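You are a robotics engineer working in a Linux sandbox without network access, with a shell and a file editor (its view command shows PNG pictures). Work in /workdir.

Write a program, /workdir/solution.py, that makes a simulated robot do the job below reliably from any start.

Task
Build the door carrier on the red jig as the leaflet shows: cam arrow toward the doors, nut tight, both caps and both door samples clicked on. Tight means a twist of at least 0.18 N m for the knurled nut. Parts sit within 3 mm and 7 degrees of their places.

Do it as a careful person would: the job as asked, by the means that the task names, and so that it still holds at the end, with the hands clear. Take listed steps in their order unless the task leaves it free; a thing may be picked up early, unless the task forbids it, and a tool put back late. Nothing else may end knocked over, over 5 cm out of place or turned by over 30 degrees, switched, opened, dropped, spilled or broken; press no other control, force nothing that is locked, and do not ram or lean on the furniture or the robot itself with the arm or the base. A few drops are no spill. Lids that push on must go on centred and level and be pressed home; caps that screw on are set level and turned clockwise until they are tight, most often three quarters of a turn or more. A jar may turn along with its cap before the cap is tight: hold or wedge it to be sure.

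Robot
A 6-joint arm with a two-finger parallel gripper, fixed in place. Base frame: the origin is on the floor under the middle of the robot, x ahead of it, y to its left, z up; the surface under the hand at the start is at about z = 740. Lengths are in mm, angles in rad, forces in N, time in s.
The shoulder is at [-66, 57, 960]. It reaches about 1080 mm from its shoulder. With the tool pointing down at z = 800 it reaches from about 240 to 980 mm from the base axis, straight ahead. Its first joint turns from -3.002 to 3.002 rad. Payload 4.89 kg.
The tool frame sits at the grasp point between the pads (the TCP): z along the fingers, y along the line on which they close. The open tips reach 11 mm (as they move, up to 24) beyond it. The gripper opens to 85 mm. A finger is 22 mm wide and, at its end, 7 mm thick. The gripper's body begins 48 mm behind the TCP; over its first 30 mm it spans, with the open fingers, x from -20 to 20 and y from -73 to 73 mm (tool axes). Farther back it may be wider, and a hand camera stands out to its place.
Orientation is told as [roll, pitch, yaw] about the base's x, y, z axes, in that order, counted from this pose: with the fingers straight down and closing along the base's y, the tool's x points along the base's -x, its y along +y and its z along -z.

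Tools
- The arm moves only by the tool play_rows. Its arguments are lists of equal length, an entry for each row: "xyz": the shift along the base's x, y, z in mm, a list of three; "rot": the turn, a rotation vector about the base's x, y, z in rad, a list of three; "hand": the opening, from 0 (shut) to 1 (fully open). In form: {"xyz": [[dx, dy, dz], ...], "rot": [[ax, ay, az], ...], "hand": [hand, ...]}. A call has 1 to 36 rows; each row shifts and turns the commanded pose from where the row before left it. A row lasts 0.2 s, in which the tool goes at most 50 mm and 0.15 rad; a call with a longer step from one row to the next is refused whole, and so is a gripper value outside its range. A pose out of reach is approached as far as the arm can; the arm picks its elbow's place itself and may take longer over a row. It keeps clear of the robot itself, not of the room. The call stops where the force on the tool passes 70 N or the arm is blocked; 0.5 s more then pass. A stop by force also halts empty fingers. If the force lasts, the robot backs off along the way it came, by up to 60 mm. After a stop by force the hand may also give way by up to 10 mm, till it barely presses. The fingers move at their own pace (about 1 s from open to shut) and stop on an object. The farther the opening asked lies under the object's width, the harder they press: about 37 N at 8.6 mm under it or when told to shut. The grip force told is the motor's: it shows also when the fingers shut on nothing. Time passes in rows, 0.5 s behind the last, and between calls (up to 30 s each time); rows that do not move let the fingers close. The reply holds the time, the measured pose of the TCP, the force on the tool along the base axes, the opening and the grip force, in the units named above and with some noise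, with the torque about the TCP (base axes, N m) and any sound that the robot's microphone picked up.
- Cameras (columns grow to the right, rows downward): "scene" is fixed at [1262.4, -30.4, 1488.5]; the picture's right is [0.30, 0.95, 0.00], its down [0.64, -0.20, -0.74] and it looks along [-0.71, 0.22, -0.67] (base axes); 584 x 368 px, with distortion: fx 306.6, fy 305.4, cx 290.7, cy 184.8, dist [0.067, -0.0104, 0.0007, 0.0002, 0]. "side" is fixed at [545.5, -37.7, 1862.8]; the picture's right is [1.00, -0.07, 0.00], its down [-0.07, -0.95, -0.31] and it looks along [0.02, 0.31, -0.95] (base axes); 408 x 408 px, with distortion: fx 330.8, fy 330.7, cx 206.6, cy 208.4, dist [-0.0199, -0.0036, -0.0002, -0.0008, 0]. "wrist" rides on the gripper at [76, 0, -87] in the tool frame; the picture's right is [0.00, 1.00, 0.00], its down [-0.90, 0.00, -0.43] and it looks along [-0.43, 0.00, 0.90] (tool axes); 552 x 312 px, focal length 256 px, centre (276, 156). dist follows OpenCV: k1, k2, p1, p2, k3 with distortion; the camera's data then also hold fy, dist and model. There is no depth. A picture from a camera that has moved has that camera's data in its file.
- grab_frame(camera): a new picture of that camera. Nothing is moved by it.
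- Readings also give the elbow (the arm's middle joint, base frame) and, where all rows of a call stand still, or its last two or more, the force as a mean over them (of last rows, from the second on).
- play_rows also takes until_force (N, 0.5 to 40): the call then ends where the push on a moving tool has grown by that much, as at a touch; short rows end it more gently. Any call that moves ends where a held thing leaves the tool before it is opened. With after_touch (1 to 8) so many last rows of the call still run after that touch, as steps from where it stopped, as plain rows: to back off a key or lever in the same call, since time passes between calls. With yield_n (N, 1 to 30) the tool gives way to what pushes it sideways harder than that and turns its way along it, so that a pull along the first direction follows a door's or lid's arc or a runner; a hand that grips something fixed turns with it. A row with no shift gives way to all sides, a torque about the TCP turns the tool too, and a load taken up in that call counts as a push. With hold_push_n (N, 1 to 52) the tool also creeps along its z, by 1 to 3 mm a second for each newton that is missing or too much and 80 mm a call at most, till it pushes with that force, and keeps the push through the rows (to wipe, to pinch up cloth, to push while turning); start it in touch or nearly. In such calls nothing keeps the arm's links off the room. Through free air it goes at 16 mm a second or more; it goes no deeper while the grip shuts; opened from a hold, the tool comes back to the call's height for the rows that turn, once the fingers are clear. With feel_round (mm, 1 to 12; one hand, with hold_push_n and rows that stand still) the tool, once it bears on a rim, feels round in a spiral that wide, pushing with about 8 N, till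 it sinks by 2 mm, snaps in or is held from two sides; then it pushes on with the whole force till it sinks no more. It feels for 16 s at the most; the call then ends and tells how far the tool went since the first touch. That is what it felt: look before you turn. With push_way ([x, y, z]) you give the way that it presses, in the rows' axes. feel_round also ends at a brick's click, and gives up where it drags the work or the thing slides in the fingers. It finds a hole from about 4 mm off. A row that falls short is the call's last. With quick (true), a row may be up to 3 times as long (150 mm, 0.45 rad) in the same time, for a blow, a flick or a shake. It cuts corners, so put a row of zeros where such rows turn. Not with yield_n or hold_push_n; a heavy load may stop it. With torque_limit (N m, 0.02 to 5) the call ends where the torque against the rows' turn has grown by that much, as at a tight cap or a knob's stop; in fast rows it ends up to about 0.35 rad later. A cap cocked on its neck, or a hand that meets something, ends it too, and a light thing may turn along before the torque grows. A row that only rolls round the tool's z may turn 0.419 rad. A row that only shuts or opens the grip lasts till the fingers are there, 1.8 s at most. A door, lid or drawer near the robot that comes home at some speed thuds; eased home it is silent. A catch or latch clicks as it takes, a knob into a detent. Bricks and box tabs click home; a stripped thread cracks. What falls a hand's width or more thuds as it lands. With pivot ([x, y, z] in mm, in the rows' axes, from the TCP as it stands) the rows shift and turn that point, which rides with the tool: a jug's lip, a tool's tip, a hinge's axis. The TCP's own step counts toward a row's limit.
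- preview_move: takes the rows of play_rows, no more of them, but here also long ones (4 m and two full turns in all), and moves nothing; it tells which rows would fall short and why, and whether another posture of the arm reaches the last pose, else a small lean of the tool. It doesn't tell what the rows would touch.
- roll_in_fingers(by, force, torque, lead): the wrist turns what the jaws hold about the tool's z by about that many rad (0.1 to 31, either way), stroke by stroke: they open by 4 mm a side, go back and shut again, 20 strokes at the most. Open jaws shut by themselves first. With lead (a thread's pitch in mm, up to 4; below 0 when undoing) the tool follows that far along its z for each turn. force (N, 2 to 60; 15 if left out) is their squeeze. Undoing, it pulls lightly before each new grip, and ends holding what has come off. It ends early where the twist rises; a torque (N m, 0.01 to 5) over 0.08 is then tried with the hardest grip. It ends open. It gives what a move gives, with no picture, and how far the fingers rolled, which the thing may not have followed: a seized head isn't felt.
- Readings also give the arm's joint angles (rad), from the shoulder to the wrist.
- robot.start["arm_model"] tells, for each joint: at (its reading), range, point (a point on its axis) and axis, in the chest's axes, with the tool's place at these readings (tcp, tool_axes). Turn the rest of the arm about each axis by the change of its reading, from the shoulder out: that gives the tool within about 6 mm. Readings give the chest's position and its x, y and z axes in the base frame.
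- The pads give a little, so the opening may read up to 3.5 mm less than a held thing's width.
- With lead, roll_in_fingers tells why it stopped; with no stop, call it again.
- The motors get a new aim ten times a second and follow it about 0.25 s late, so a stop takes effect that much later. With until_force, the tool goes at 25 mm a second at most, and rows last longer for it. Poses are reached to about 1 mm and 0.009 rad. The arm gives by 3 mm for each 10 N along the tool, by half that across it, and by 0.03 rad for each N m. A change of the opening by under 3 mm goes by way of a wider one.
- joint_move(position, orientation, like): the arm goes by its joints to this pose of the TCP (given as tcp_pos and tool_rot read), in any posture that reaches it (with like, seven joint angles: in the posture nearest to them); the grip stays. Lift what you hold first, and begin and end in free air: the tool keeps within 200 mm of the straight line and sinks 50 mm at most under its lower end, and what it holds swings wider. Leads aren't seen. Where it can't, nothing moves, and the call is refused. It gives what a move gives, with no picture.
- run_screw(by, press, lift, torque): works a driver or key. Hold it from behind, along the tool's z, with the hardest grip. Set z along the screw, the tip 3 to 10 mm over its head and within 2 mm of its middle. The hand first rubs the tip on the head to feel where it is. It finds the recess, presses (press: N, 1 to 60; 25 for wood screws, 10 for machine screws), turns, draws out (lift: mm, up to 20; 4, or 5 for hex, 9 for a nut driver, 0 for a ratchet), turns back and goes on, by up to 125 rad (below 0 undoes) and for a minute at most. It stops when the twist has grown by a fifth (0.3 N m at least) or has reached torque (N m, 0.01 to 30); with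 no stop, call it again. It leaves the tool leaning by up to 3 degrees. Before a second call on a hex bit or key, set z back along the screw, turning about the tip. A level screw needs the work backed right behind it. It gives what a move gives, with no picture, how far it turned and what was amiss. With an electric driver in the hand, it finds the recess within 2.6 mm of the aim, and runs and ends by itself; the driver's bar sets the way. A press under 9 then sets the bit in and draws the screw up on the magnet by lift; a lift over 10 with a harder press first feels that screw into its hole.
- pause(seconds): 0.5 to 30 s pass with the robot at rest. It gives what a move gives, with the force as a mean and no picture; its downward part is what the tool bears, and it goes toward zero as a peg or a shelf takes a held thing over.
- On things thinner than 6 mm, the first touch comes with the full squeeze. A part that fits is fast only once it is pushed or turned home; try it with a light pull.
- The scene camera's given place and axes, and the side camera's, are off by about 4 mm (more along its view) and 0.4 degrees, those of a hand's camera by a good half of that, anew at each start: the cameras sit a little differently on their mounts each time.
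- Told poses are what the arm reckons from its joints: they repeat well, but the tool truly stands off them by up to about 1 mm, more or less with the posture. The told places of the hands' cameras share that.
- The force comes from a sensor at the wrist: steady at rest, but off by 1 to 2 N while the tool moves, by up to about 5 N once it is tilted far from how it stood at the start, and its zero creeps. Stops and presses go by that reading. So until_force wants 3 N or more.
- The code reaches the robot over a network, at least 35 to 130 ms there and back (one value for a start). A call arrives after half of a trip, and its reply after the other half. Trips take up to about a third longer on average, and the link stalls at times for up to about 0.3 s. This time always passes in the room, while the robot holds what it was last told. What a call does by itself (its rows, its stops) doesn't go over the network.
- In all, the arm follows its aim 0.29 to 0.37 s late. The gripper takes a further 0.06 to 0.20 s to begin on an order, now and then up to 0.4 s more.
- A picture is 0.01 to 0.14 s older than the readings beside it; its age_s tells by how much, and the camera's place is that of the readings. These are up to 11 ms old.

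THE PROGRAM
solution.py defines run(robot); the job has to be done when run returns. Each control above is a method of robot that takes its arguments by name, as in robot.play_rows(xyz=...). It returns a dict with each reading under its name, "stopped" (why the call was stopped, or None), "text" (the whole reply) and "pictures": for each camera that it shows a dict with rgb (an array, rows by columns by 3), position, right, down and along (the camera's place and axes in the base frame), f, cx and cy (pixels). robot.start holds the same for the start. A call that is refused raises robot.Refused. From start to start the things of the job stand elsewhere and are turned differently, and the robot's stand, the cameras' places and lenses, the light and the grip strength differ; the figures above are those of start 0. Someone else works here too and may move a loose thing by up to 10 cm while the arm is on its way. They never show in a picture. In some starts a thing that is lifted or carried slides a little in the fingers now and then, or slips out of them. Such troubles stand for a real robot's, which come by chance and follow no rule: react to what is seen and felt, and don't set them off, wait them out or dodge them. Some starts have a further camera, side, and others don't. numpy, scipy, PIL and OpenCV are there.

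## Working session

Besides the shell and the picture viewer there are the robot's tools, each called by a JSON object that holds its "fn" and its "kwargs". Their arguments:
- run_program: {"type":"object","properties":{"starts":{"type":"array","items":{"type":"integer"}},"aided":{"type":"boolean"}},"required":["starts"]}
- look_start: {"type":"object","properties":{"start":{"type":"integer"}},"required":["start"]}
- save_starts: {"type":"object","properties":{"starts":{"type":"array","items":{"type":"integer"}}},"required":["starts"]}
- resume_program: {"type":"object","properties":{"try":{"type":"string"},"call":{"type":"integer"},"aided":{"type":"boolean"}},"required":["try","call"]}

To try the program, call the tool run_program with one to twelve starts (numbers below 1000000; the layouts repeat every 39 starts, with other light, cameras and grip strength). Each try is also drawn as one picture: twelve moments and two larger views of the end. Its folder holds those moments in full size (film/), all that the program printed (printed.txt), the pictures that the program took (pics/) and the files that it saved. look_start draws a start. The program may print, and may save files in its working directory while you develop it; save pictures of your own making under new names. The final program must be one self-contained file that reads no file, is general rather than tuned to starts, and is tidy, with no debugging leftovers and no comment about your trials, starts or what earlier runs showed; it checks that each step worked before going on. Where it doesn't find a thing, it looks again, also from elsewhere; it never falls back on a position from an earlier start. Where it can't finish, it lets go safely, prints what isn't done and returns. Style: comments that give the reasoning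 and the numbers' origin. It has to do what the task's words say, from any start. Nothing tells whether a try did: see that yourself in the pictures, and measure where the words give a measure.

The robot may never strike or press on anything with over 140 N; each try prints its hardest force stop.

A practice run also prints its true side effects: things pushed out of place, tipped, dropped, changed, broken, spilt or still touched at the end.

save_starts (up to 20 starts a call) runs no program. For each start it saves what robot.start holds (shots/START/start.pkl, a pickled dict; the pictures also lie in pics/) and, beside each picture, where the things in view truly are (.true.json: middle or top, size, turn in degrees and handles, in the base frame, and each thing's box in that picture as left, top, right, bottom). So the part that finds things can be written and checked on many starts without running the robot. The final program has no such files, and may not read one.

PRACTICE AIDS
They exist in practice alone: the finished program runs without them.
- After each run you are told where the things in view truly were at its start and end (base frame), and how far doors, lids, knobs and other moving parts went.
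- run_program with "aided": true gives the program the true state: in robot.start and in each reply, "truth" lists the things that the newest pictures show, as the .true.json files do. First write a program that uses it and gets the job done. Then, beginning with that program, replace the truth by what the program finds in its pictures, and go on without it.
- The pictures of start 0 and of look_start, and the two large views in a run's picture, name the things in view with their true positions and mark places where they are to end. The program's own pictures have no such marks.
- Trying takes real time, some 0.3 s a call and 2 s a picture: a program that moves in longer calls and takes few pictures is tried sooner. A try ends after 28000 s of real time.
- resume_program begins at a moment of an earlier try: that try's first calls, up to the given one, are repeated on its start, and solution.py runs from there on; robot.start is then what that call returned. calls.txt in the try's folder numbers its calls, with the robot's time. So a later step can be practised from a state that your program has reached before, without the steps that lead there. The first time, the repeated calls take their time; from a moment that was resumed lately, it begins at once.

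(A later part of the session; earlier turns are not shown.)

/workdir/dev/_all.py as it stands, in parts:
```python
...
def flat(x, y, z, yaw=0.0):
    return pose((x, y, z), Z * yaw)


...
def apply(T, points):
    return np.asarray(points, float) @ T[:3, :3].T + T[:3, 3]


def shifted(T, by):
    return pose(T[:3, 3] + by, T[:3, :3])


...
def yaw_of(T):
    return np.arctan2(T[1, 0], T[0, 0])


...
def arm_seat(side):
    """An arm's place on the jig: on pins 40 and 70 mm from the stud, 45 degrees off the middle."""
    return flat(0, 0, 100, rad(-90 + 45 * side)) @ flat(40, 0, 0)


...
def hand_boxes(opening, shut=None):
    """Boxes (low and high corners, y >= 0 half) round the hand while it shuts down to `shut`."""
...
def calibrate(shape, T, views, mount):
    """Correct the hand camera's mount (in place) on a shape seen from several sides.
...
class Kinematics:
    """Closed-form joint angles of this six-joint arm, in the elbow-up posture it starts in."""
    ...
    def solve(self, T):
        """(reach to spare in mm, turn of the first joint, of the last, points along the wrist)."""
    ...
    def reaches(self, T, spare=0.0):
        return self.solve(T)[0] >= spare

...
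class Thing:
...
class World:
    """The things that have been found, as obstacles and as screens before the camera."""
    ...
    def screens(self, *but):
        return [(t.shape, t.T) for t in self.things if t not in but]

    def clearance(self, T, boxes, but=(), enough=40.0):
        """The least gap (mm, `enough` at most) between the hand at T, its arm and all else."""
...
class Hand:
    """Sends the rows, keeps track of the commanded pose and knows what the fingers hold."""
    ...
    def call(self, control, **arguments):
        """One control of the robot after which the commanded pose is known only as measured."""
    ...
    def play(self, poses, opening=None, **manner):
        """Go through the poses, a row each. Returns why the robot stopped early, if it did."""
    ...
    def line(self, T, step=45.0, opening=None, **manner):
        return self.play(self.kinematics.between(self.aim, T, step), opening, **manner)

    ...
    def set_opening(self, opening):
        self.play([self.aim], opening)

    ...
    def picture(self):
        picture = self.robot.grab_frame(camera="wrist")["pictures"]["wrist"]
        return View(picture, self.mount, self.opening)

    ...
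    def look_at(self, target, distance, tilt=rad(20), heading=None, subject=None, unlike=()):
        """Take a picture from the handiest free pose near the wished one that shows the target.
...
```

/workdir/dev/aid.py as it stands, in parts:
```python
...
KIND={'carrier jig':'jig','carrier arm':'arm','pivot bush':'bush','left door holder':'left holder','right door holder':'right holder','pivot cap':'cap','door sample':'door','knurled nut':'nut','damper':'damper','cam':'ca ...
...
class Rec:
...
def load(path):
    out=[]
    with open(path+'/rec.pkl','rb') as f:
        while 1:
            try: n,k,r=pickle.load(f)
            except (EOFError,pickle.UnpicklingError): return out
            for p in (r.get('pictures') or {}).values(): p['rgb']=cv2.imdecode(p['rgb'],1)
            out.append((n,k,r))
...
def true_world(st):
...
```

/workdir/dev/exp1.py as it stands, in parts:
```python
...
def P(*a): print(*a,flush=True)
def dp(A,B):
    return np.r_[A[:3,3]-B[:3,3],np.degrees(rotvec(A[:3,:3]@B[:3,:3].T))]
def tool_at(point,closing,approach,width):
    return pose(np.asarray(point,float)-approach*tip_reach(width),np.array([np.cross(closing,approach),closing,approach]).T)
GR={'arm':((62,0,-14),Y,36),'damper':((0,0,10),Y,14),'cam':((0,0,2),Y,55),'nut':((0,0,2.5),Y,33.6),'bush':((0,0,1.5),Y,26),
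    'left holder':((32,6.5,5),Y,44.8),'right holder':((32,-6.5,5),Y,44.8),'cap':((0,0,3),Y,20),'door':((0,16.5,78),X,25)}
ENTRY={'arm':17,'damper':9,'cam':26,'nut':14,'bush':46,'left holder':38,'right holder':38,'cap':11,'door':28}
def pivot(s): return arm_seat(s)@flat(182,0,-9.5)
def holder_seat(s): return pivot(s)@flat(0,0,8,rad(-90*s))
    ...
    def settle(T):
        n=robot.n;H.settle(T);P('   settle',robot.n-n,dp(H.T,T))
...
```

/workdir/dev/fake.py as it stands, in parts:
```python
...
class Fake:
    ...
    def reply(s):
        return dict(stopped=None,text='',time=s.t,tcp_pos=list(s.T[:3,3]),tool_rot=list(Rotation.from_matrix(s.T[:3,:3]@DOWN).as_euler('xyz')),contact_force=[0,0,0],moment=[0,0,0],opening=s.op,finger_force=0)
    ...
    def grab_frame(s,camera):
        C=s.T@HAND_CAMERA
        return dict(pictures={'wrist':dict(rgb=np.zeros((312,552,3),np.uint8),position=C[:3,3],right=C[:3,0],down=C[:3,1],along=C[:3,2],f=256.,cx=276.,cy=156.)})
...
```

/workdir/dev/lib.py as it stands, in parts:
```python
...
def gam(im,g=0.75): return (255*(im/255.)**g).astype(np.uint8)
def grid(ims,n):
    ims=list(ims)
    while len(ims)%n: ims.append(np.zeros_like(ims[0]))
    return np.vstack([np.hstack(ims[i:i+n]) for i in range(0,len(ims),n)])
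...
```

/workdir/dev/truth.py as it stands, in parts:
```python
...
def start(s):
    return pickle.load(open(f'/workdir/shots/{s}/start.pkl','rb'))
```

```bash
cd /workdir && for f in dev/lib.py dev/aid.py dev/truth.py dev/fake.py dev/exp1.py dev/exp3.py; do echo "#### $f"; cat $f; done; cat solution.py; ls runs | tail -20; ls shots | wc -l
```

```text
#### dev/lib.py
import glob,os,sys,types
def source():
    return ''.join(open(f).read() for f in sorted(glob.glob('/workdir/src/*.py')))
exec(compile(source(),'/workdir/dev/_all.py','exec'),globals())
open('/workdir/dev/_all.py','w').write(source())
np.set_printoptions(precision=2,suppress=True,linewidth=160)
def up(im,k): return cv2.resize(im,None,fx=k,fy=k,interpolation=cv2.INTER_CUBIC)
def gam(im,g=0.75): return (255*(im/255.)**g).astype(np.uint8)
def grid(ims,n):
    ims=list(ims)
    while len(ims)%n: ims.append(np.zeros_like(ims[0]))
    return np.vstack([np.hstack(ims[i:i+n]) for i in range(0,len(ims),n)])
def overlay(view,things,k=3,size=None,at=None,text=None,g=.75):
    im=up(gam(view.rgb[:,:,::-1],g),k).copy();cols=[(0,255,0),(255,0,255),(0,255,255),(255,255,0),(0,0,255)]
    for n,(sh,T) in enumerate(things):
        i=sh.visible(T,view.eye);p=apply(T,sh.points[i]);p=p[view.sees(p,[t for m,t in enumerate(things) if m!=n])]
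        for u,v in (view.project(p)+.5)*k-.5:
            cv2.circle(im,(int(round(u)),int(round(v))),1 if k>3.5 else 0,cols[n%5],-1)
            if k<=3.5: im[int(round(v)):int(round(v))+2,int(round(u)):int(round(u))+2]=cols[n%5]
    if size:
        sh,T=things[0] if things else (None,None)
        c=(view.project(apply(T,sh.middle) if at is None else np.array(at,float))+.5)*k
        im=cv2.getRectSubPix(im,size,(float(np.round(c[0]))+.5,float(np.round(c[1]))+.5))
    if text: cv2.putText(im,text,(3,15),0,.5,(0,255,255),1)
    return im
#### dev/aid.py
"""development only: truth as Things, and a recording wrapper round the robot"""
from lib import *
import pickle,time,zlib,traceback
KIND={'carrier jig':'jig','carrier arm':'arm','pivot bush':'bush','left door holder':'left holder','right door holder':'right holder','pivot cap':'cap','door sample':'door','knurled nut':'nut','damper':'damper','cam':'cam','leaflet':'leaflet'}
def thing_of(t):
    k=KIND.get(t['name'])
    if not k: return None
    sh=SHAPES[k];yaw=rad(t['yaw']+{'left holder':-90,'right holder':-90,'cam':-90}.get(k,0))
    return Thing(k,flat(*t['centre'],yaw)@flat(*-sh.middle))
def true_things(T):
    out=[x for x in map(thing_of,T) if x]
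    for x in list(out):
        if 'holder' in x.kind:
            s=1 if x.kind[0]=='r' else -1
            out.append(Thing(x.kind.split()[0]+' board',x.T@inv(flat(69*s,-125,12,rad(90)))))
    return out
class Rec:
    def __init__(s,robot):
        s._r=robot;s.start=robot.start;s.Refused=robot.Refused;s.f=open('rec.pkl','wb');s._log('start',{},robot.start);s.n=0
    def _log(s,name,k,r):
        r=dict(r)
        if r.get('pictures'): r['pictures']={c:{**p,'rgb':cv2.imencode('.png',p['rgb'])[1]} for c,p in r['pictures'].items()}
        pickle.dump((name,k,r),s.f);s.f.flush()
    def __getattr__(s,name):
        def f(**k):
            r=getattr(s._r,name)(**k);s.n+=1;s._log(name,k,r);return r
        return f
def load(path):
    out=[]
    with open(path+'/rec.pkl','rb') as f:
        while 1:
            try: n,k,r=pickle.load(f)
            except (EOFError,pickle.UnpicklingError): return out
            for p in (r.get('pictures') or {}).values(): p['rgb']=cv2.imdecode(p['rgb'],1)
            out.append((n,k,r))
def layout(st):
    """the saved truth of the layout that this start shows"""
    import truth as tr
    T=st['truth'];key=lambda t:(t['name'],)+tuple(t['centre'])
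    best=max(range(39),key=lambda s:sum(any(t['name']==u['name'] and np.abs(np.subtract(t['centre'],u['centre'])).max()<3 for u in T) for t in tr.truth(s)))
    return best,tr.truth(best)
def guess_leaflet(W):
    b=[t.T for t in W.all('left board','right board')];c=(b[0][:3,3]+b[1][:3,3])/2
    yaw=rad(45)*round((yaw_of(b[0])+yaw_of(b[1]))/2/rad(45))
    return flat(*c,yaw)
def true_world(st):
    s,T=layout(st);K=Kinematics(st);W=World(K);W.things=true_things(T);B=guess_leaflet(W);best=None
    import truth as tr
    vs=[View(p) for c,p in tr.start(s)['pictures'].items() if c!='wrist']
    for dy in (200,240,280):
      for dx in (-60,0,60):
        for a in (-6,6):
            f=fit(SHAPES['leaflet'],B@flat(dx,dy,0,rad(a)),vs,[18,15,0,0,0,.06])
            if best is None or f.score>best.score: best=f
    W.things.append(Thing('leaflet',best.T));W.set_outline(apply(B,ring(rect(-600,600,-200,560),0)))
    return s,W
#### dev/truth.py
import json,glob,pickle,numpy as np
def truth(s):
    th={}
    for f in sorted(glob.glob(f'/workdir/shots/{s}/pics/*.true.json')):
        for t in json.load(open(f))['things']:
            th[(t['name'],tuple(t['centre']))]=t
    return list(th.values())
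def start(s):
    return pickle.load(open(f'/workdir/shots/{s}/start.pkl','rb'))
#### dev/fake.py
"""a kinematic stand-in for the robot: checks that calls are legal and that paths are clear"""
from aid import *
import truth as tr
class Fake:
    class Refused(Exception): pass
    def __init__(s,n):
        s.start=dict(tr.start(n));s.start['truth']=tr.truth(n);s.T=pose(s.start['tcp_pos'],DOWN);s.t=0;s.op=85.;s.path=[]
    def reply(s):
        return dict(stopped=None,text='',time=s.t,tcp_pos=list(s.T[:3,3]),tool_rot=list(Rotation.from_matrix(s.T[:3,:3]@DOWN).as_euler('xyz')),contact_force=[0,0,0],moment=[0,0,0],opening=s.op,finger_force=0)
    def play_rows(s,xyz,rot,hand,**k):
        assert len(xyz)<=36
        for d,w,h in zip(xyz,rot,hand):
            assert np.linalg.norm(d)<=50 and np.linalg.norm(w)<=.15,(d,w)
            s.T=pose(s.T[:3,3]+d,pose(turn=w)[:3,:3]@s.T[:3,:3]);s.t+=.2;s.op=85*h;s.path.append(s.T)
        s.t+=.7;return s.reply()
    def grab_frame(s,camera):
        C=s.T@HAND_CAMERA
        return dict(pictures={'wrist':dict(rgb=np.zeros((312,552,3),np.uint8),position=C[:3,3],right=C[:3,0],down=C[:3,1],along=C[:3,2],f=256.,cx=276.,cy=156.)})
if __name__=='__main__':
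    import exp3,os;os.chdir('/tmp')
    for n in map(int,sys.argv[1:]):
        f=Fake(n);exp3.run(f);_,W=true_world(f.start)
        print(n,f.t,len(f.path),min(W.clearance(T,hand_boxes(85)) for T in f.path),min(W.kinematics.solve(T)[0] for T in f.path))
#### dev/exp1.py
from aid import *
def P(*a): print(*a,flush=True)
def dp(A,B):
    return np.r_[A[:3,3]-B[:3,3],np.degrees(rotvec(A[:3,:3]@B[:3,:3].T))]
def tool_at(point,closing,approach,width):
    return pose(np.asarray(point,float)-approach*tip_reach(width),np.array([np.cross(closing,approach),closing,approach]).T)
GR={'arm':((62,0,-14),Y,36),'damper':((0,0,10),Y,14),'cam':((0,0,2),Y,55),'nut':((0,0,2.5),Y,33.6),'bush':((0,0,1.5),Y,26),
    'left holder':((32,6.5,5),Y,44.8),'right holder':((32,-6.5,5),Y,44.8),'cap':((0,0,3),Y,20),'door':((0,16.5,78),X,25)}
ENTRY={'arm':17,'damper':9,'cam':26,'nut':14,'bush':46,'left holder':38,'right holder':38,'cap':11,'door':28}
def pivot(s): return arm_seat(s)@flat(182,0,-9.5)
def holder_seat(s): return pivot(s)@flat(0,0,8,rad(-90*s))
def run(robot):
    robot=Rec(robot)
    K=Kinematics(robot.start);W=World(K);W.things=true_things(robot.start['truth']);H=Hand(robot,W)
    jig=W.all('jig')[0]
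    az=np.arctan2(jig.T[1,3],jig.T[0,3])
    if not W.all('leaflet'): W.things.append(Thing('leaflet',flat(*(jig.middle[:2]+190*np.array([np.cos(rad(45)),np.sin(rad(45))])),740,rad(-45))))
    views=[]
    c=apply(jig.T,(0,-20,100))
    for k,(h,d) in enumerate([(-135,230),(-45,170),(45,230),(135,170)]):
        views.append(H.look_at(c,d,rad(25),az+rad(h),jig));P('view',dp(H.T,H.aim))
    jig.T=calibrate(jig.shape,jig.T,views,H.mount)
    P('mount',H.mount[:3,3],np.degrees(rotvec(H.mount)),'jig',jig.T[:3,3],np.degrees(rotvec(jig.T)))
    def settle(T):
        n=robot.n;H.settle(T);P('   settle',robot.n-n,dp(H.T,T))
    def build(t,seat,way=-Z):
        kind=t.kind;p,cl,w=GR[kind];P('==',kind,H.reply['time'])
        opts=[]
        rnd=kind in('nut','bush','cap')
        for a in (np.arange(0,360,15) if rnd else (0,180)):
            G=tool_at(p,flat(0,0,0,rad(a))[:3,:3]@cl,-Z,w)
            for b in ((0,180) if rnd else (0,)):
                S=seat@flat(0,0,0,rad(b-a)) if rnd else seat
                A,B=t.T@G,jig.T@S@G
                g=min(W.clearance(A,hand_boxes(w+14,w),[t]),6),min(W.clearance(B,hand_boxes(w+8,w),[t]),6)
                if K.reaches(shifted(A,Z*60)) and K.reaches(shifted(B,Z*60)): opts.append((-sum(g)+.2*abs(K.solve(A)[2])+.2*abs(K.solve(B)[2]),len(opts),G,S,g))
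        _,_,G,S,g=min(opts);P('gaps',g)
        H.go(shifted(t.T@G,Z*60),w+14);v=[H.picture()]
        f=fit(t.shape,t.T,v,[1.5,1.5,.5,0,0,0 if rnd else .03],W.screens(t));P('fit',dp(f.T,t.T),f.score);t.T=f.T
        settle(shifted(t.T@G,Z*12));H.line(shifted(H.aim,-Z*12));v.append(H.picture())
        f=fit(t.shape,t.T,v,[1,1,1,0,0,0 if rnd else .02],W.screens(t));P('fit2',dp(f.T,t.T),f.score);t.T=f.T
        H.set_opening(max(0,w-12));P('closed',H.opening,H.reply['finger_force'],H.force,dp(H.T,H.aim))
        v=[H.picture()]
        f=fit(t.shape,t.T,v,[1,1,.3,0,0,0 if rnd else .02],W.screens(t),axes=H.T[:3,:3]);t.T=f.T
        H.held,H.grip=t,inv(H.T)@t.T;P('grip',dp(H.grip,inv(G)),f.score)
        H.line(shifted(H.aim,Z*50));P('lifted',H.force,H.reply['moment'],H.opening)
        d=(jig.T@S)[:3,:3]@way
        goal=lambda back: shifted(jig.T@S@inv(H.grip),-d*back)
        H.go(goal(ENTRY[kind]+25));v=[H.picture()]
        f=fit(t.shape,t.T,v,[1,.2,1,0,.03,0],axes=H.T[:3,:3]);P('inhand',dp(inv(H.T)@f.T,H.grip),f.score)
        f=fit(jig.shape,jig.T,v,[1,1,.3,0,0,.002],W.screens(jig),pivot=S[:3,3]);P('jig',dp(f.T@S,jig.T@S),f.score,f.count);jig.T=f.T
        settle(goal(ENTRY[kind]+3))
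        if kind=='door':
            H.line(shifted(H.aim,d*(ENTRY[kind]+6)),2,until_force=10)
        else:
            H.line(shifted(H.aim,d*(ENTRY[kind]+5)),2,until_force=7)
        P('in',dp(H.T,goal(0)),H.force,H.reply['moment'],H.reply['stopped'],H.reply['text'].split('\n')[0][:150],[k for k in H.reply if 'sound' in k])
        H.picture()
        if kind not in('cap','door','nut') and dp(H.T,goal(0))[2]>2:
            H.play([H.aim]*2,hold_push_n=10,feel_round=3);P('felt',dp(H.T,goal(0)),H.force,H.reply['stopped'],H.reply['text'].split('tcp_pos')[0]);H.picture()
        if 'click' in H.reply['text']: P(H.reply['text'])
        elif kind in('cap','door'):
            for k in range(4):
                H.line(shifted(H.aim,d*8),1,until_force=(15,22,30,38)[k])
                P('push',dp(H.T,goal(0)),H.force,H.reply['stopped'],[(k,H.reply[k]) for k in H.reply if 'sound' in k or 'heard' in k])
                if 'click' in H.reply['text']: P(H.reply['text']);H.picture();break
        if kind=='nut':
            for k in range(2):
                r=H.call('roll_in_fingers',by=20,force=15,torque=.25,lead=1.5);P(r['text']);P(dp(H.T,goal(0)))
                if 'twist' in r['text']: break
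        H.held=None;H.set_opening(w+8);H.line(shifted(H.aim,Z*50))
        t.T=jig.T@S;v=[H.picture()]
        f=fit(t.shape,t.T,v,[1,1,1.5,.01,.01,.02],W.screens(t));P('after',dp(f.T,t.T),f.score);t.built=True
        tr=[x for x in robot.grab_frame(camera='scene')['truth'] if KIND.get(x['name'])==kind]
        if tr:
            x=min(tr,key=lambda x:np.linalg.norm(x['centre']-t.middle));P('truth',apply(inv(jig.T),x['centre']),apply(S,t.shape.middle),x['yaw'],x['tilt'])
    def nxt(k): return [t for t in W.all(k) if not t.built][0]
    s=1
    build(nxt('arm'),arm_seat(s))
    build(nxt('bush'),pivot(s))
    build(nxt('right holder'),holder_seat(s))
    build(nxt('cap'),pivot(s)@flat(0,0,35))
    build(nxt('door'),holder_seat(s)@flat(61.2+24.5,0,11.5-86.5,rad(90)),Y)
    h=W.all('right holder')[0]
    for a in (0,60,120,180,240,300):
        try: H.look_at(apply(h.T,(50,0,15)),130,rad(45),rad(a),h)
        except Trouble: pass
#### dev/exp3.py
from aid import *
def run(robot):
    robot=Rec(robot);s,W=true_world(robot.start);H=Hand(robot,W);K=W.kinematics
    jig=W.all('jig')[0];c=jig.middle-K.foot;az=np.arctan2(c[1],c[0]);r=np.hypot(*c[:2]);tags=[]
    def tag(*a): tags.append((robot.n,)+a);pickle.dump((s,tags,[(t.kind,t.T) for t in W.things]),open('tags.pkl','wb'))
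    t0=time.process_time()
    for k in (-1,0,1)[::1 if np.cross(c,H.T[:3,3]-K.foot)[2]<0 else -1]:
        a=az+k*np.arctan(350/r);q=max(380,(r if k==0 else np.hypot(r,300))-170)
        H.go(pose((*(K.foot[:2]+q*np.array([np.cos(a),np.sin(a)])),1130),flat(0,0,0,a)[:3,:3]@DOWN));H.picture();tag('high')
    c=apply(jig.T,(0,-20,100))
    for h,d in [(-135,230),(-45,170),(45,230),(135,170)]:
        H.look_at(c,d,rad(25),az+rad(h),jig);tag('jig')
    small=W.all('damper','cam','nut','bush','cap')
    for b,h in zip(W.all('left board')+W.all('right board'),(-110,110)):
        H.look_at(b.middle,340,rad(20),az+rad(h),b);tag('board')
        for t in sorted([t for t in small if min(W.all('left board','right board'),key=lambda x:np.linalg.norm(x.middle-t.middle)) is b],key=lambda t:t.T[0,3]):
            try:
                v=H.look_at(t.middle,170,rad(25),None,t);tag('close',W.things.index(t))
                H.look_at(t.middle,150,rad(38),None,t,[v]);tag('close',W.things.index(t))
            except Trouble as e: print(t.kind,t.middle,e)
    print('cpu',time.process_time()-t0)
import sys; sys.path.insert(0,'/workdir/dev')
from exp3 import run
006_start7
007_start6
008_start6
009_start6
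009_start8
010_start17
010_start21
010_start9
011_start0
011_start10
011_start13
011_start16
011_start19
011_start2
011_start27
011_start3
011_start34
011_start37
011_start4
011_start5
39
```

```bash
cd /workdir/dev && cat > /tmp/a.py <<'E'
import sys; sys.path.insert(0,'/workdir/dev')
from aid import *
ims=[]
for s in (0,16,27):
    L=load(f'/workdir/runs/011_start{s}');lay,tags,th=pickle.load(open(f'/workdir/runs/011_start{s}/tags.pkl','rb'))
    st=L[0][2]
    ims.append(cv2.resize(gam(st['pictures']['scene']['rgb'][:,:,::-1]),(552,312)))
    for t in tags[:3]:
        ims.append(gam(L[t[0]][2]['pictures']['wrist']['rgb'][:,:,::-1]))
cv2.imwrite('/workdir/v/a.png',grid([ims[i] for i in (0,4,8,1,5,9,2,6,10,3,7,11)],3))
E
python /tmp/a.py
```

```text
(no output)
```

View /workdir/v/a.png

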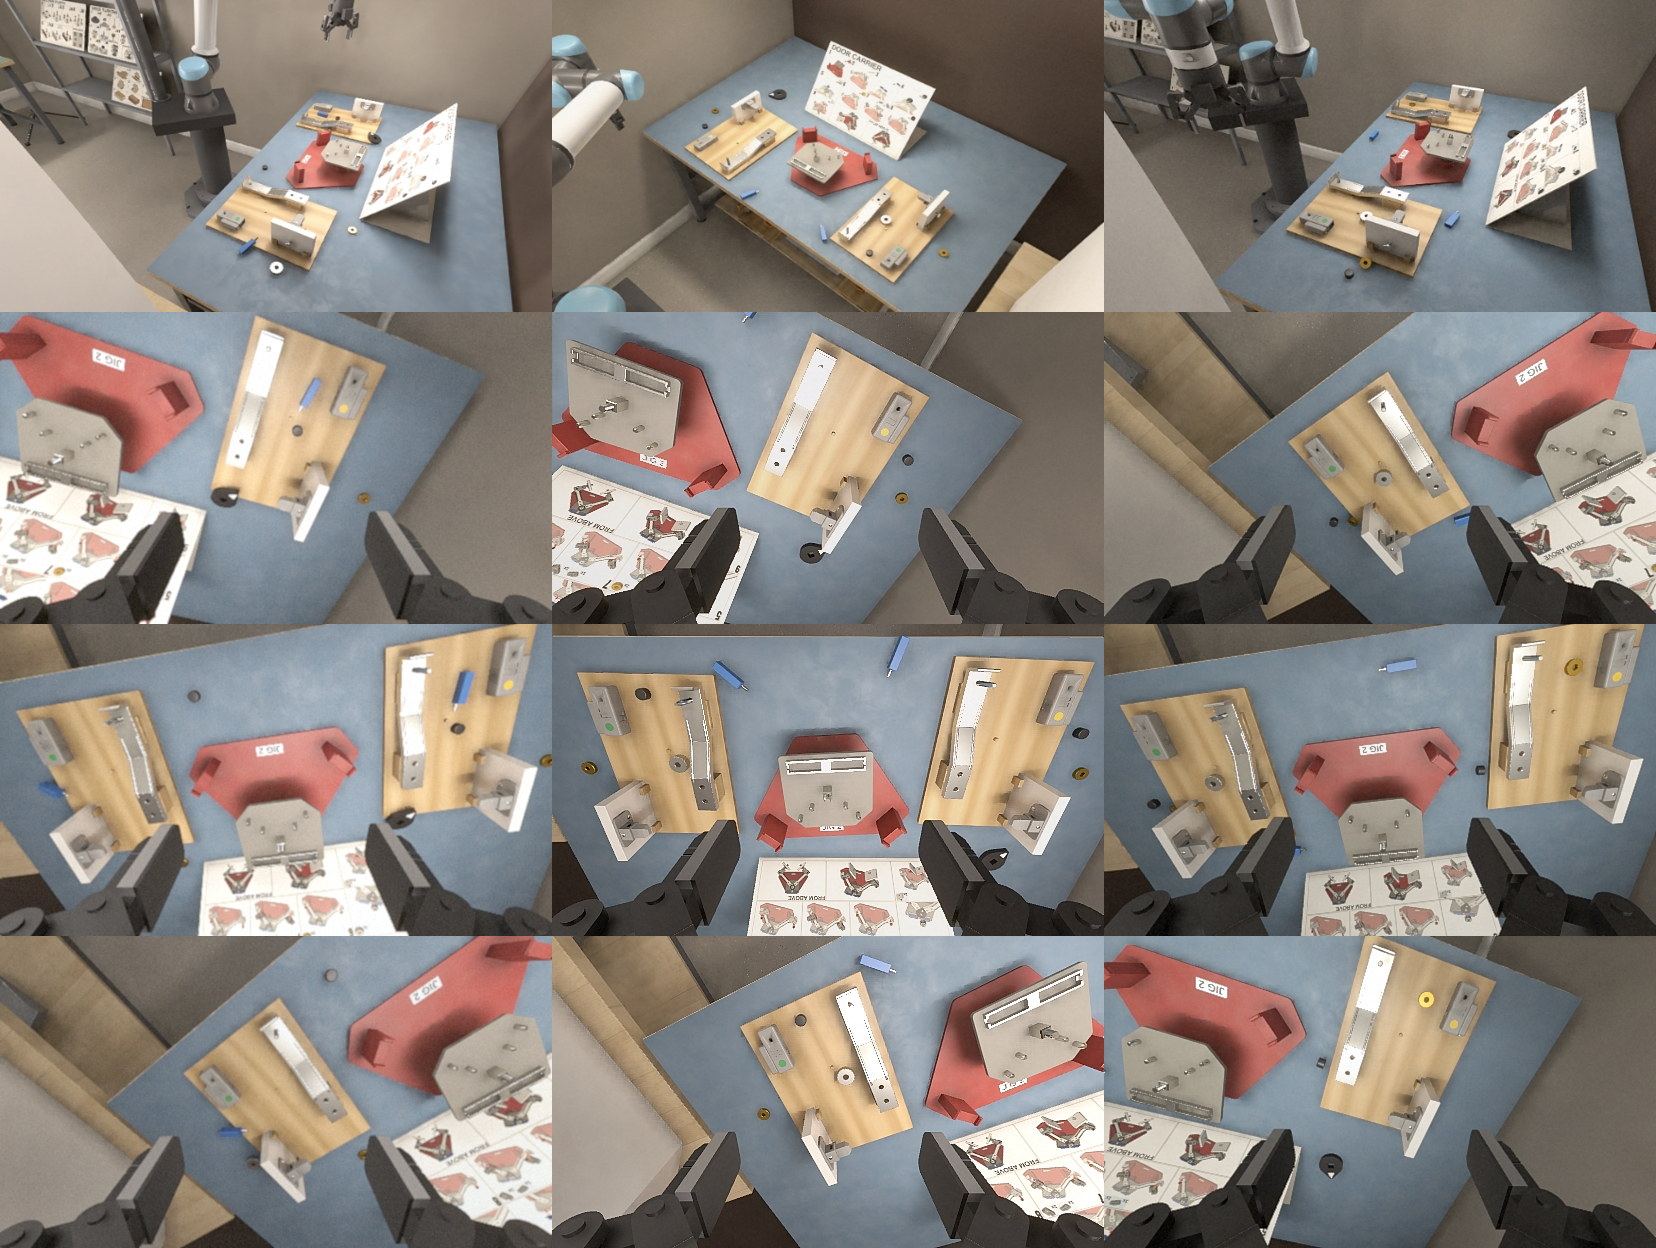

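```bash
cd /workdir/dev && cat > exp4.py <<'E'
from aid import *
from exp1 import P,dp,tool_at,GR,ENTRY,pivot,holder_seat
CK='/workdir/dev/ck'
os.makedirs(CK,exist_ok=True)
def save(robot,H,start,name):
    pickle.dump(dict(start={k:v for k,v in start.items() if k!='pictures'},things=[(t.kind,t.T,t.built) for t in H.world.things],mount=H.mount,aim=H.aim,asked=H.asked,
        held=H.held and H.world.things.index(H.held),grip=H.grip,top=H.world.top,room=H.world.room,tcp=H.reply['tcp_pos'],time=H.reply['time']),open(f'{CK}/{os.path.basename(os.getcwd())}_{robot.n}_{name}.pkl','wb'))
    P('checkpoint',name,robot.n,H.reply['time'])
def restore(robot,path):
    c=pickle.load(open(path,'rb'));W=World(Kinematics(c['start']));W.top,W.room=c['top'],c['room']
    for k,T,b in c['things']: W.things.append(Thing(k,T));W.things[-1].built=b
    H=Hand(robot,W);H.mount[:]=c['mount'];H.aim=c['aim'];H.asked=c['asked']
    if c['held'] is not None: H.held,H.grip=W.things[c['held']],c['grip']
    return c['start'],W,H
class B:
  def __init__(s,robot,ck=None):
    s.robot=robot=Rec(robot)
    if ck: s.start,s.W,s.H=restore(robot,ck)
    else:
        s.start=robot.start;_,s.W=true_world(robot.start);s.H=Hand(robot,s.W)
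    s.jig=s.W.all('jig')[0]
  def calib(s):
    jig,H=s.jig,s.H;az=np.arctan2(jig.T[1,3],jig.T[0,3]);c=apply(jig.T,(0,-20,100))
    views=[H.look_at(c,d,rad(25),az+rad(h),jig) for h,d in [(-135,230),(-45,170),(45,230),(135,170)]]
    jig.T=calibrate(jig.shape,jig.T,views,H.mount)
  def nxt(s,k): return [t for t in s.W.all(k) if not t.built][0]
  def bring(s,t,seat,way=-Z):
    W,H,jig,K=s.W,s.H,s.jig,s.W.kinematics
    kind=t.kind;p,cl,w=GR[kind];P('==',kind,H.reply['time'])
    opts=[];rnd=kind in('nut','bush','cap')
    for a in (np.arange(0,360,15) if rnd else (0,180)):
        G=tool_at(p,flat(0,0,0,rad(a))[:3,:3]@cl,-Z,w)
        for b in ((0,90,180,270) if rnd else (0,)):
            S=seat@flat(0,0,0,rad(b-a)) if rnd else seat
            A,B=t.T@G,jig.T@S@G
            g=min(W.clearance(A,hand_boxes(w+14,w),[t]),6),min(W.clearance(B,hand_boxes(w+8,w),[t]),6)
            if K.reaches(shifted(A,Z*60)) and K.reaches(shifted(B,Z*60)): opts.append((-sum(g)+.2*abs(K.solve(A)[2])+.2*abs(K.solve(B)[2]),len(opts),G,S,g))
    _,_,G,S,g=min(opts)
    H.go(shifted(t.T@G,Z*60),w+14);v=[H.picture()]
    f=fit(t.shape,t.T,v,[1.5,1.5,.5,0,0,0 if rnd else .03],W.screens(t));t.T=f.T
    H.settle(shifted(t.T@G,Z*12));H.line(shifted(H.aim,-Z*12))
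    H.set_opening(max(0,w-12));v=[H.picture()]
    f=fit(t.shape,t.T,v,[1,1,.3,0,0,0 if rnd else .02],W.screens(t),axes=H.T[:3,:3]);t.T=f.T
    H.held,H.grip=t,inv(H.T)@t.T;P('gaps',np.array(g),'grip',dp(H.grip,inv(G)),round(f.score,2),H.opening)
    H.line(shifted(H.aim,Z*50))
    s.d=d=(jig.T@S)[:3,:3]@way;s.S=S;s.w=w
    s.goal=goal=lambda back=0: shifted(jig.T@S@inv(H.grip),-d*back)
    H.go(goal(ENTRY[kind]+25));v=[H.picture()]
    f=fit(jig.shape,jig.T,v,[1,1,.3,0,0,.002],W.screens(jig),pivot=S[:3,3]);jig.T=f.T
    H.settle(goal(ENTRY[kind]+3))
  def log(s,tag):
    H=s.H;R=(s.jig.T@s.S)[:3,:3]
    P(tag,R.T@(H.T-s.goal())[:3,3],'F',R.T@H.force,'M',R.T@H.reply['moment'],H.reply.get('heard'),(H.reply['stopped'] or '')[:50])
  def release(s,t):
    H,W=s.H,s.W
    H.held=None;H.set_opening(s.w+8);H.line(shifted(H.aim,Z*50))
    t.T=s.jig.T@s.S;v=[H.picture()]
    f=fit(t.shape,t.T,v,[1,1,1.5,.01,.01,.02],W.screens(t));t.built=True;s.truth(t)
  def truth(s,t):
    tr=[x for x in s.robot.grab_frame(camera='scene')['truth'] if KIND.get(x['name'])==t.kind]
    if tr:
        x=min(tr,key=lambda x:np.linalg.norm(x['centre']-t.middle));P('truth',apply(inv(t.T),x['centre'])-t.shape.middle,x['tilt'])
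  def build(s,t,seat):
    H=s.H;kind=t.kind;s.bring(t,seat)
    H.line(shifted(H.aim,s.d*(ENTRY[kind]+5)),2,until_force=7);s.log('in')
    if kind!='nut' and dp(H.T,s.goal())[2]>4:
        H.play([H.aim]*2,hold_push_n=10,feel_round=3);s.log('felt')
    if kind=='nut':
        for k in range(4):
            r=H.call('roll_in_fingers',by=31,force=15,torque=.25,lead=1.5);P(r['text'].split('tcp_pos')[0],r['text'].split('\n')[-1][:200]);s.log('nut')
            if 'twist' in r['text'] or 'torque' in r['text'].split('tcp_pos')[0]: break
    s.release(t);save(s.robot,H,s.start,kind.replace(' ',''))
def run(robot):
    b=B(robot);b.calib();W=b.W
    for s in (1,-1):
        bd=W.all('right board' if s>0 else 'left board')[0]
        b.build(min([t for t in W.all('arm') if not t.built],key=lambda t:np.linalg.norm(t.middle-bd.middle)),arm_seat(s))
    for s in (1,-1): b.build(b.nxt('damper'),flat(33*s,44.7,100,rad(90-90*s)))
    b.build(b.nxt('cam'),flat(0,0,113,rad(-90)))
    b.build(b.nxt('nut'),flat(0,0,125))
    for s in (1,-1): b.build(b.nxt('bush'),pivot(s))
    for s in (1,-1): b.build(b.nxt('right holder' if s>0 else 'left holder'),holder_seat(s))
    t=b.nxt('cap');b.bring(t,pivot(1)@flat(0,0,35));H=b.H
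    H.line(shifted(H.aim,b.d*16),2,until_force=5);b.log('cap');save(b.robot,H,b.start,'captouch')
    for k in range(14):
        H.line(shifted(H.aim,b.d*1));b.log('push')
        if H.reply.get('heard') or abs(H.force[2])>40: P(H.reply['text'].split('tcp_pos')[0]);break
    b.release(t);save(b.robot,H,b.start,'cap')
E
cd /workdir && printf "import sys; sys.path.insert(0,'/workdir/dev')\nfrom exp4 import run\n" > solution.py
```

```text
(no output)
```

{"fn": "run_program", "kwargs": {"starts": [9,21], "aided": true}}

```text
start 9: the program crashed; ended at 102 s after 74 calls; force stops 0; side effects: none; picture: runs/012_start9/film.png
truly, at the start (base frame, mm): carrier jig middle [587.0, 460.0, 809.0], turned -45.0 degrees; carrier arm middle [349.0, 538.0, 791.0], turned -134.0 degrees; damper middle [459.0, 314.0, 749.0], turned -90.0 degrees; pivot bush middle [91.0, 636.0, 744.0], turned 6.0 degrees; left door holder middle [191.0, 596.0, 765.0], turned 136.0 degrees; carrier arm middle [685.0, 218.0, 791.0], turned -135.0 degrees; damper middle [640.0, 37.0, 749.0], turned -67.0 degrees; pivot bush middle [970.0, 133.0, 744.0], turned -62.0 degrees; right door holder middle [746.0, 61.0, 765.0], turned 135.0 degrees; cam middle [557.0, 811.0, 746.0], turned 92.0 degrees; pivot cap middle [363.0, 419.0, 747.0], turned 116.0 degrees; door sample middle [345.0, 725.0, 802.0], turned -134.0 degrees; pivot cap middle [813.0, 409.0, 747.0], turned 141.0 degrees; door sample middle [872.0, 217.0, 802.0], turned 45.0 degrees; knurled nut middle [837.0, 30.0, 747.0], turned -23.0 degrees; parts board middle [317.0, 620.0, 762.0], turned -44.0 degrees
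truly, at the end (base frame, mm): carrier jig middle [587.0, 460.0, 809.0], turned -45.0 degrees; carrier arm middle [490.0, 496.0, 847.0], turned 180.0 degrees; damper middle [683.0, 499.0, 849.0], turned -45.0 degrees; pivot bush middle [91.0, 636.0, 744.0], turned 6.0 degrees; left door holder middle [191.0, 596.0, 765.0], turned 136.0 degrees; carrier arm middle [622.0, 363.0, 847.0], turned -90.0 degrees; damper middle [627.0, 554.0, 849.0], turned 135.0 degrees; pivot bush middle [970.0, 133.0, 744.0], turned -62.0 degrees; right door holder middle [746.0, 61.0, 765.0], turned 135.0 degrees; cam middle [557.0, 811.0, 746.0], turned 92.0 degrees; pivot cap middle [363.0, 419.0, 747.0], turned 116.0 degrees; door sample middle [345.0, 725.0, 802.0], turned -134.0 degrees; pivot cap middle [813.0, 409.0, 747.0], turned 141.0 degrees; door sample middle [872.0, 217.0, 802.0], turned 45.0 degrees; knurled nut middle [837.0, 30.0, 747.0], turned -23.0 degrees; leaflet middle [833.0, 611.0, 873.0], turned -45.0 degrees
== arm 16.1
gaps [6 6] grip [ 0.01 -0.03  0.43  0.17  0.23 -0.08] 0.86 36.1
in [-0.14 -0.68 -0.24] F [-0.2  0.2 -1.4] M [ 0.02  0.15 -0.01] None 
truth [ 1.24 -1.2  -0.32] 0
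checkpoint arm 25 37.6
== arm 37.6
gaps [6 6] grip [-0.63  0.08  0.41  0.06  0.11 -0.04] 0.87 36.1
in [-0.62  0.1  -0.66] F [-2.91  1.29  2.6 ] M [ 0.07 -0.12 -0.01] None 
truth [ 1.99 -0.18 -0.52] 0
checkpoint arm 41 56.0
== damper 56.0
gaps [6.  1.6] grip [ 0.48 -0.28  0.84  0.    0.    0.01] 0.58 14.0
in [ 0.11  0.3  -0.81] F [-0.36  0.49 -0.  ] M [-0.06 -0.03  0.01] None 
truth [-0.09  0.13 -1.04] 0
checkpoint damper 58 76.2
== damper 76.2
gaps [4.  1.6] grip [0.38 0.23 0.08 0.11 0.11 0.31] 0.58 14.0
in [-0.23  0.07 -1.34] F [-0.21  0.21  1.3 ] M [-0.04 -0.04 -0.01] None 
truth [-0.47  0.41 -0.94] 0
checkpoint damper 74 101.3
== cam 101.3
Traceback (most recent call last):
  File "/workdir/dev/exp4.py", line 79, in run
    b.build(b.nxt('cam'),flat(0,0,113,rad(-90)))
    ~~~~~~~^^^^^^^^^^^^^^^^^^^^^^^^^^^^^^^^^^^^^
  File "/workdir/dev/exp4.py", line 64, in build
    H=s.H;kind=t.kind;s.bring(t,seat)
                      ~~~~~~~^^^^^^^^
  File "/workdir/dev/exp4.py", line 38, in bring
    _,_,G,S,g=min(opts)
              ~~~^^^^^^
ValueError: min() iterable argument is empty

start 21: the program ran to its end; ended at 458 s after 215 calls; force stops 0; side effects: none; picture: runs/012_start21/film.png
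truly, at the start (base frame, mm): carrier jig middle [622.0, 354.0, 809.0], turned -45.0 degrees; carrier arm middle [372.0, 434.0, 791.0], turned -137.0 degrees; damper middle [202.0, 617.0, 749.0], turned -36.0 degrees; pivot bush middle [620.0, 673.0, 744.0], turned -117.0 degrees; left door holder middle [218.0, 502.0, 765.0], turned 133.0 degrees; carrier arm middle [716.0, 120.0, 791.0], turned -136.0 degrees; damper middle [809.0, 127.0, 761.0], turned -138.0 degrees; pivot bush middle [561.0, 188.0, 744.0], turned 104.0 degrees; right door holder middle [775.0, -38.0, 765.0], turned 134.0 degrees; cam middle [412.0, 276.0, 746.0], turned -148.0 degrees; pivot cap middle [218.0, 427.0, 759.0], turned -52.0 degrees; door sample middle [379.0, 621.0, 802.0], turned -137.0 degrees; pivot cap middle [861.0, -48.0, 747.0], turned -78.0 degrees; door sample middle [903.0, 116.0, 802.0], turned 44.0 degrees; knurled nut middle [842.0, 21.0, 759.0], turned -122.0 degrees; parts board middle [345.0, 518.0, 762.0], turned -47.0 degrees
truly, at the end (base frame, mm): carrier jig middle [623.0, 354.0, 809.0], turned -45.0 degrees; carrier arm middle [525.0, 390.0, 847.0], turned -180.0 degrees; damper middle [718.0, 392.0, 849.0], turned -45.0 degrees; left door holder middle [442.0, 368.0, 852.0], turned 1.0 degrees; carrier arm middle [657.0, 258.0, 847.0], turned -90.0 degrees; damper middle [662.0, 449.0, 849.0], turned 134.0 degrees; pivot bush middle [436.0, 390.0, 835.0], turned 105.0 degrees; right door holder middle [636.0, 174.0, 852.0], turned -91.0 degrees; cam middle [653.0, 384.0, 859.0], turned -45.0 degrees; pivot cap middle [657.0, 168.0, 874.0], turned -105.0 degrees; door sample middle [379.0, 621.0, 802.0], turned -137.0 degrees; pivot cap middle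 [861.0, -48.0, 747.0], turned -78.0 degrees; door sample middle [903.0, 116.0, 802.0], turned 44.0 degrees; knurled nut middle [658.0, 389.0, 872.0], turned 61.0 degrees; parts board middle [798.0, 88.0, 762.0], turned -46.0 degrees; leaflet middle [890.0, 454.0, 873.0], turned -38.0 degrees
-0.01] None stopped in row 26: the force on the tool changed b
truth [-1.74 -0.91  1.41] 0
checkpoint bush 132 346.9
== bush 346.9
gaps [1.5  1.13] grip [ 0.17  0.44 -0.07 -0.11  0.17 -0.09] 0.67 25.2
in [0.37 0.67 1.11] F [1.05 0.02 1.2 ] M [0.13 0.1  0.  ] None stopped in row 26: the force on the tool changed b
truth [0.27 1.16 1.25] 0
checkpoint bush 147 368.7
== right holder 368.7
gaps [5.  2.3] grip [-0.9   0.51  0.53  0.   -0.06  0.25] 0.59 45.2
in [ 0.75 -0.04 35.47] F [ 1.1  -0.91  1.3 ] M [ 0.16 -0.03 -0.01] None stopped in row 6: the force on the tool changed by
felt [ 1.3  -0.68 -0.73] F [-1.51 -1.7   2.49] M [ 0.22 -0.16  0.02] None stopped in row 2: it sank and bears again, or is h
truth [2.43 0.23 0.61] 92
checkpoint rightholder 164 393.9
== left holder 393.9
gaps [5.   2.19] grip [-0.29 -0.12 -0.29 -0.11  0.23 -0.19] 0.55 44.9
in [ 0.27  0.66 38.13] F [-1.7   0.51  1.  ] M [-0.09 -0.21  0.  ] None stopped in row 4: the force on the tool changed by
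felt [ 0.33 -1.5   0.33] F [-1.7   1.01  2.1 ] M [-0.09 -0.15  0.01] None stopped in row 2: it sank and bears again, or is h
truth [ 0.98 -1.83  0.63] 91
checkpoint leftholder 183 420.7
== cap 420.7
gaps [3.5  2.97] grip [ 0.3  -0.59 -0.18  0.11 -0.11 -0.12] 0.64 19.7
cap [ 0.8  -0.65  1.93] F [ 0.28 -0.65 -0.3 ] M [-0.09 -0.28  0.  ] snap stopped in row 9: the force on the tool changed by
checkpoint captouch 197 442.4
push [ 0.78 -0.55  1.93] F [ 1.01 -3.04  1.11] M [-0.05 -0.35  0.  ] None 
push [ 0.78 -0.55  1.93] F [ 1.11 -3.42  3.41] M [-0.1  -0.38  0.01] None 
push [ 0.78 -0.55  1.93] F [ 1.6  -4.12  5.41] M [-0.11 -0.33  0.01] None 
push [ 0.78 -0.55  1.93] F [ 1.33 -4.29  7.71] M [-0.16 -0.41  0.  ] None 
push [ 0.78 -0.55  1.83] F [ 1.63 -5.03  9.71] M [-0.15 -0.38  0.  ] None 
push [ 0.78 -0.55  1.83] F [ 2.05 -5.85 12.21] M [-0.1  -0.35  0.01] None 
push [ 0.78 -0.55  1.83] F [ 2.29 -6.4  14.11] M [-0.11 -0.34  0.  ] None 
push [ 0.75 -0.45  1.83] F [ 2.63 -6.52 16.61] M [-0.16 -0.31  0.  ] None 
push [ 0.66 -0.48  1.13] F [ 2.57 -5.91 17.51] M [-0.12 -0.28 -0.01] None 
push [0.41 0.07 0.23] F [ 2.33 -5.77 17.31] M [-0.17 -0.31 -0.01] None 
push [ 0.41  0.07 -0.07] F [ 2.23 -2.69 17.91] M [-0.09 -0.35  0.  ] None 
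push [ 0.48  0.2  -0.97] F [ 2.82 -3.36 18.61] M [ 0.04 -0.27  0.01] None 
push [ 0.46  0.29 -1.27] F [ 2.82 -3.77 20.61] M [-0.07 -0.34  0.  ] None 
push [ 0.46  0.29 -1.27] F [ 2.85 -4.27 22.61] M [-0.1  -0.37  0.  ] None 
truth [-0.01 -1.46  2.21] 0
checkpoint cap 215 458.1
```

```bash
cd /workdir && sed -n 1,45p runs/012_start21/printed.txt | cut -c1-420 | grep -v checkpoint
```

```text
== arm 16.1
gaps [6 6] grip [-0.8  -0.71  0.78  0.    0.11  0.2 ] 0.86 36.0
in [-0.65 -0.22  4.66] F [-3.39  0.51 -2.91] M [-0.05  0.   -0.  ] None stopped in row 10: the force on the tool changed b
felt [-1.75 -0.82 -0.44] F [-0.48  2.5  -2.01] M [-0.19 -0.1   0.08] None stopped in row 2: it sank and bears again, or is h
truth [ 0.12 -1.7   0.26] 0
== arm 42.2
gaps [6 6] grip [ 0.09 -0.71  0.87  0.    0.    0.19] 0.83 36.0
in [ 0.11 -0.36 -0.34] F [-1.4  0.2  1.7] M [ 0.05 -0.02 -0.08] None 
truth [ 2.28 -0.12  0.18] 0
== damper 60.9
gaps [6.  1.6] grip [ 0.15  0.55  1.36 -0.11  0.   -0.09] 0.63 13.9
in [-0.15 -0.08 -0.49] F [0.57 0.43 3.7 ] M [-0.15  0.17  0.02] None 
truth [-0.14 -1.64 -0.11] 0
== damper 82.3
gaps [5.68 1.6 ] grip [ 0.9   0.21  0.72 -0.12 -0.23 -1.1 ] 0.61 13.9
in [ 0.19 -0.14 -0.5 ] F [ 0.64 -0.22  2.7 ] M [0.13 0.06 0.08] None 
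truth [ 0.08 -0.03 -0.16] 0
== cam 101.0
gaps [2.   2.21] grip [ 1.17  0.71  0.2  -0.11  0.23 -0.05] 0.77 55.1
in [ 0.99 -0.85 11.18] F [-0.28 -0.42  0.2 ] M [-0.04 -0.09  0.01] None stopped in row 13: the force on the tool changed b
felt [ 1.08 -0.92  1.98] F [-0.57 -0.14  0.7 ] M [ 0.01 -0.18  0.03] None stopped in row 2: it sank and bears again, or is h
truth [ 1.34 -0.2   0.51] 0
== nut 122.7
gaps [2.5 2.5] grip [-0.5   0.52  0.02 -0.23 -0.06 -0.02] 0.62 32.6
in [-0.01  0.96  8.47] F [ 1.1 -0.7  0.8] M [0.15 0.07 0.01] None stopped in row 8: the force on the tool changed by
time: 215.7
 strokes: 7
nut [0.59 0.56 4.87] F [ 1.  -1.4  0.3] M [0.21 0.15 0.01] None 
time: 280.9
 strokes: 6
nut [-0.02  0.57  2.37] F [ 0.7 -1.3  1.4] M [ 0.19  0.12 -0.  ] None 
time: 317.0
 stopped: the twist at the wrist rose to the torque asked for
nut [0.58 0.07 1.97] F [ 1.1 -0.6  0.2] M [ 0.11  0.15 -0.01] None the twist at the wrist rose to the torque asked fo
truth [-0.39  0.34  0.05] 0
== bush 319.2
gaps [-14.     1.18] grip [-0.23  0.17  0.24  0.    0.    0.07] 0.75 25.8
in [-1.38 -0.05  0.86] F [0.5 1.1 1. ] M [-0.06  0.17 -0.01] None stopped in row 26: the force on the tool changed b
truth [-1.74 -0.91  1.41] 0
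```

```bash
cd /workdir/dev && cat > exp5.py <<'E'
from exp4 import *
def run(robot):
    b=B(robot,CK+'/012_start21_215_cap.pkl');H=b.H;W=b.W
    t=b.nxt('cap');b.bring(t,pivot(-1)@flat(0,0,35))
    H.line(shifted(H.aim,b.d*8),2,until_force=4);b.log('cap')
    for k in range(14):
        H.line(shifted(H.aim,b.d*1));b.log('push')
        if H.reply.get('heard') or abs(H.force[2])>15: P(H.reply['text'].split('tcp_pos')[0],H.reply['text'].split('\n')[-1]);break
    b.release(t);save(b.robot,H,b.start,'cap2')
    for s in (1,-1):
        bd=W.all('right board' if s>0 else 'left board')[0]
        t=min([t for t in W.all('door') if not t.built],key=lambda t:np.linalg.norm(t.middle-bd.middle))
        h=W.all('right holder' if s>0 else 'left holder')[0]
        v=[H.look_at(apply(h.T,(50,0,15)),130,rad(35),yaw_of(h.T)+rad(20),h)];v.append(H.look_at(apply(h.T,(50,0,15)),130,rad(45),yaw_of(h.T)-rad(40),h,v))
        f=fit(h.shape,h.T,v,[1,1,1,.01,.01,.04],W.screens(h));P('holder',dp(f.T,h.T),f.score);h.T=f.T
        b.bring(t,inv(b.jig.T)@h.T@flat(61.2+24.5,0,11.5-86.5,rad(90)),Y);save(b.robot,H,b.start,'doorheld')
        H.line(shifted(H.aim,b.d*20),2,until_force=5);b.log('door')
        for k in range(16):
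            H.line(shifted(H.aim,b.d*1));b.log('push')
            if H.reply.get('heard') or abs(H.force@b.d)>16: P(H.reply['text'].split('tcp_pos')[0]);break
        H.picture();b.release(t);save(b.robot,H,b.start,'door')
        H.look_at(apply(h.T,(60,0,15)),130,rad(25),yaw_of(h.T)+rad(90),h)
E
cd /workdir && printf "import sys; sys.path.insert(0,'/workdir/dev')\nfrom exp5 import run\n" > solution.py; tail -3 runs/012_start21/calls.txt | cut -c1-200
```

```text
213 458.1 s play_rows
214 458.2 s grab_frame
215 458.3 s grab_frame
```

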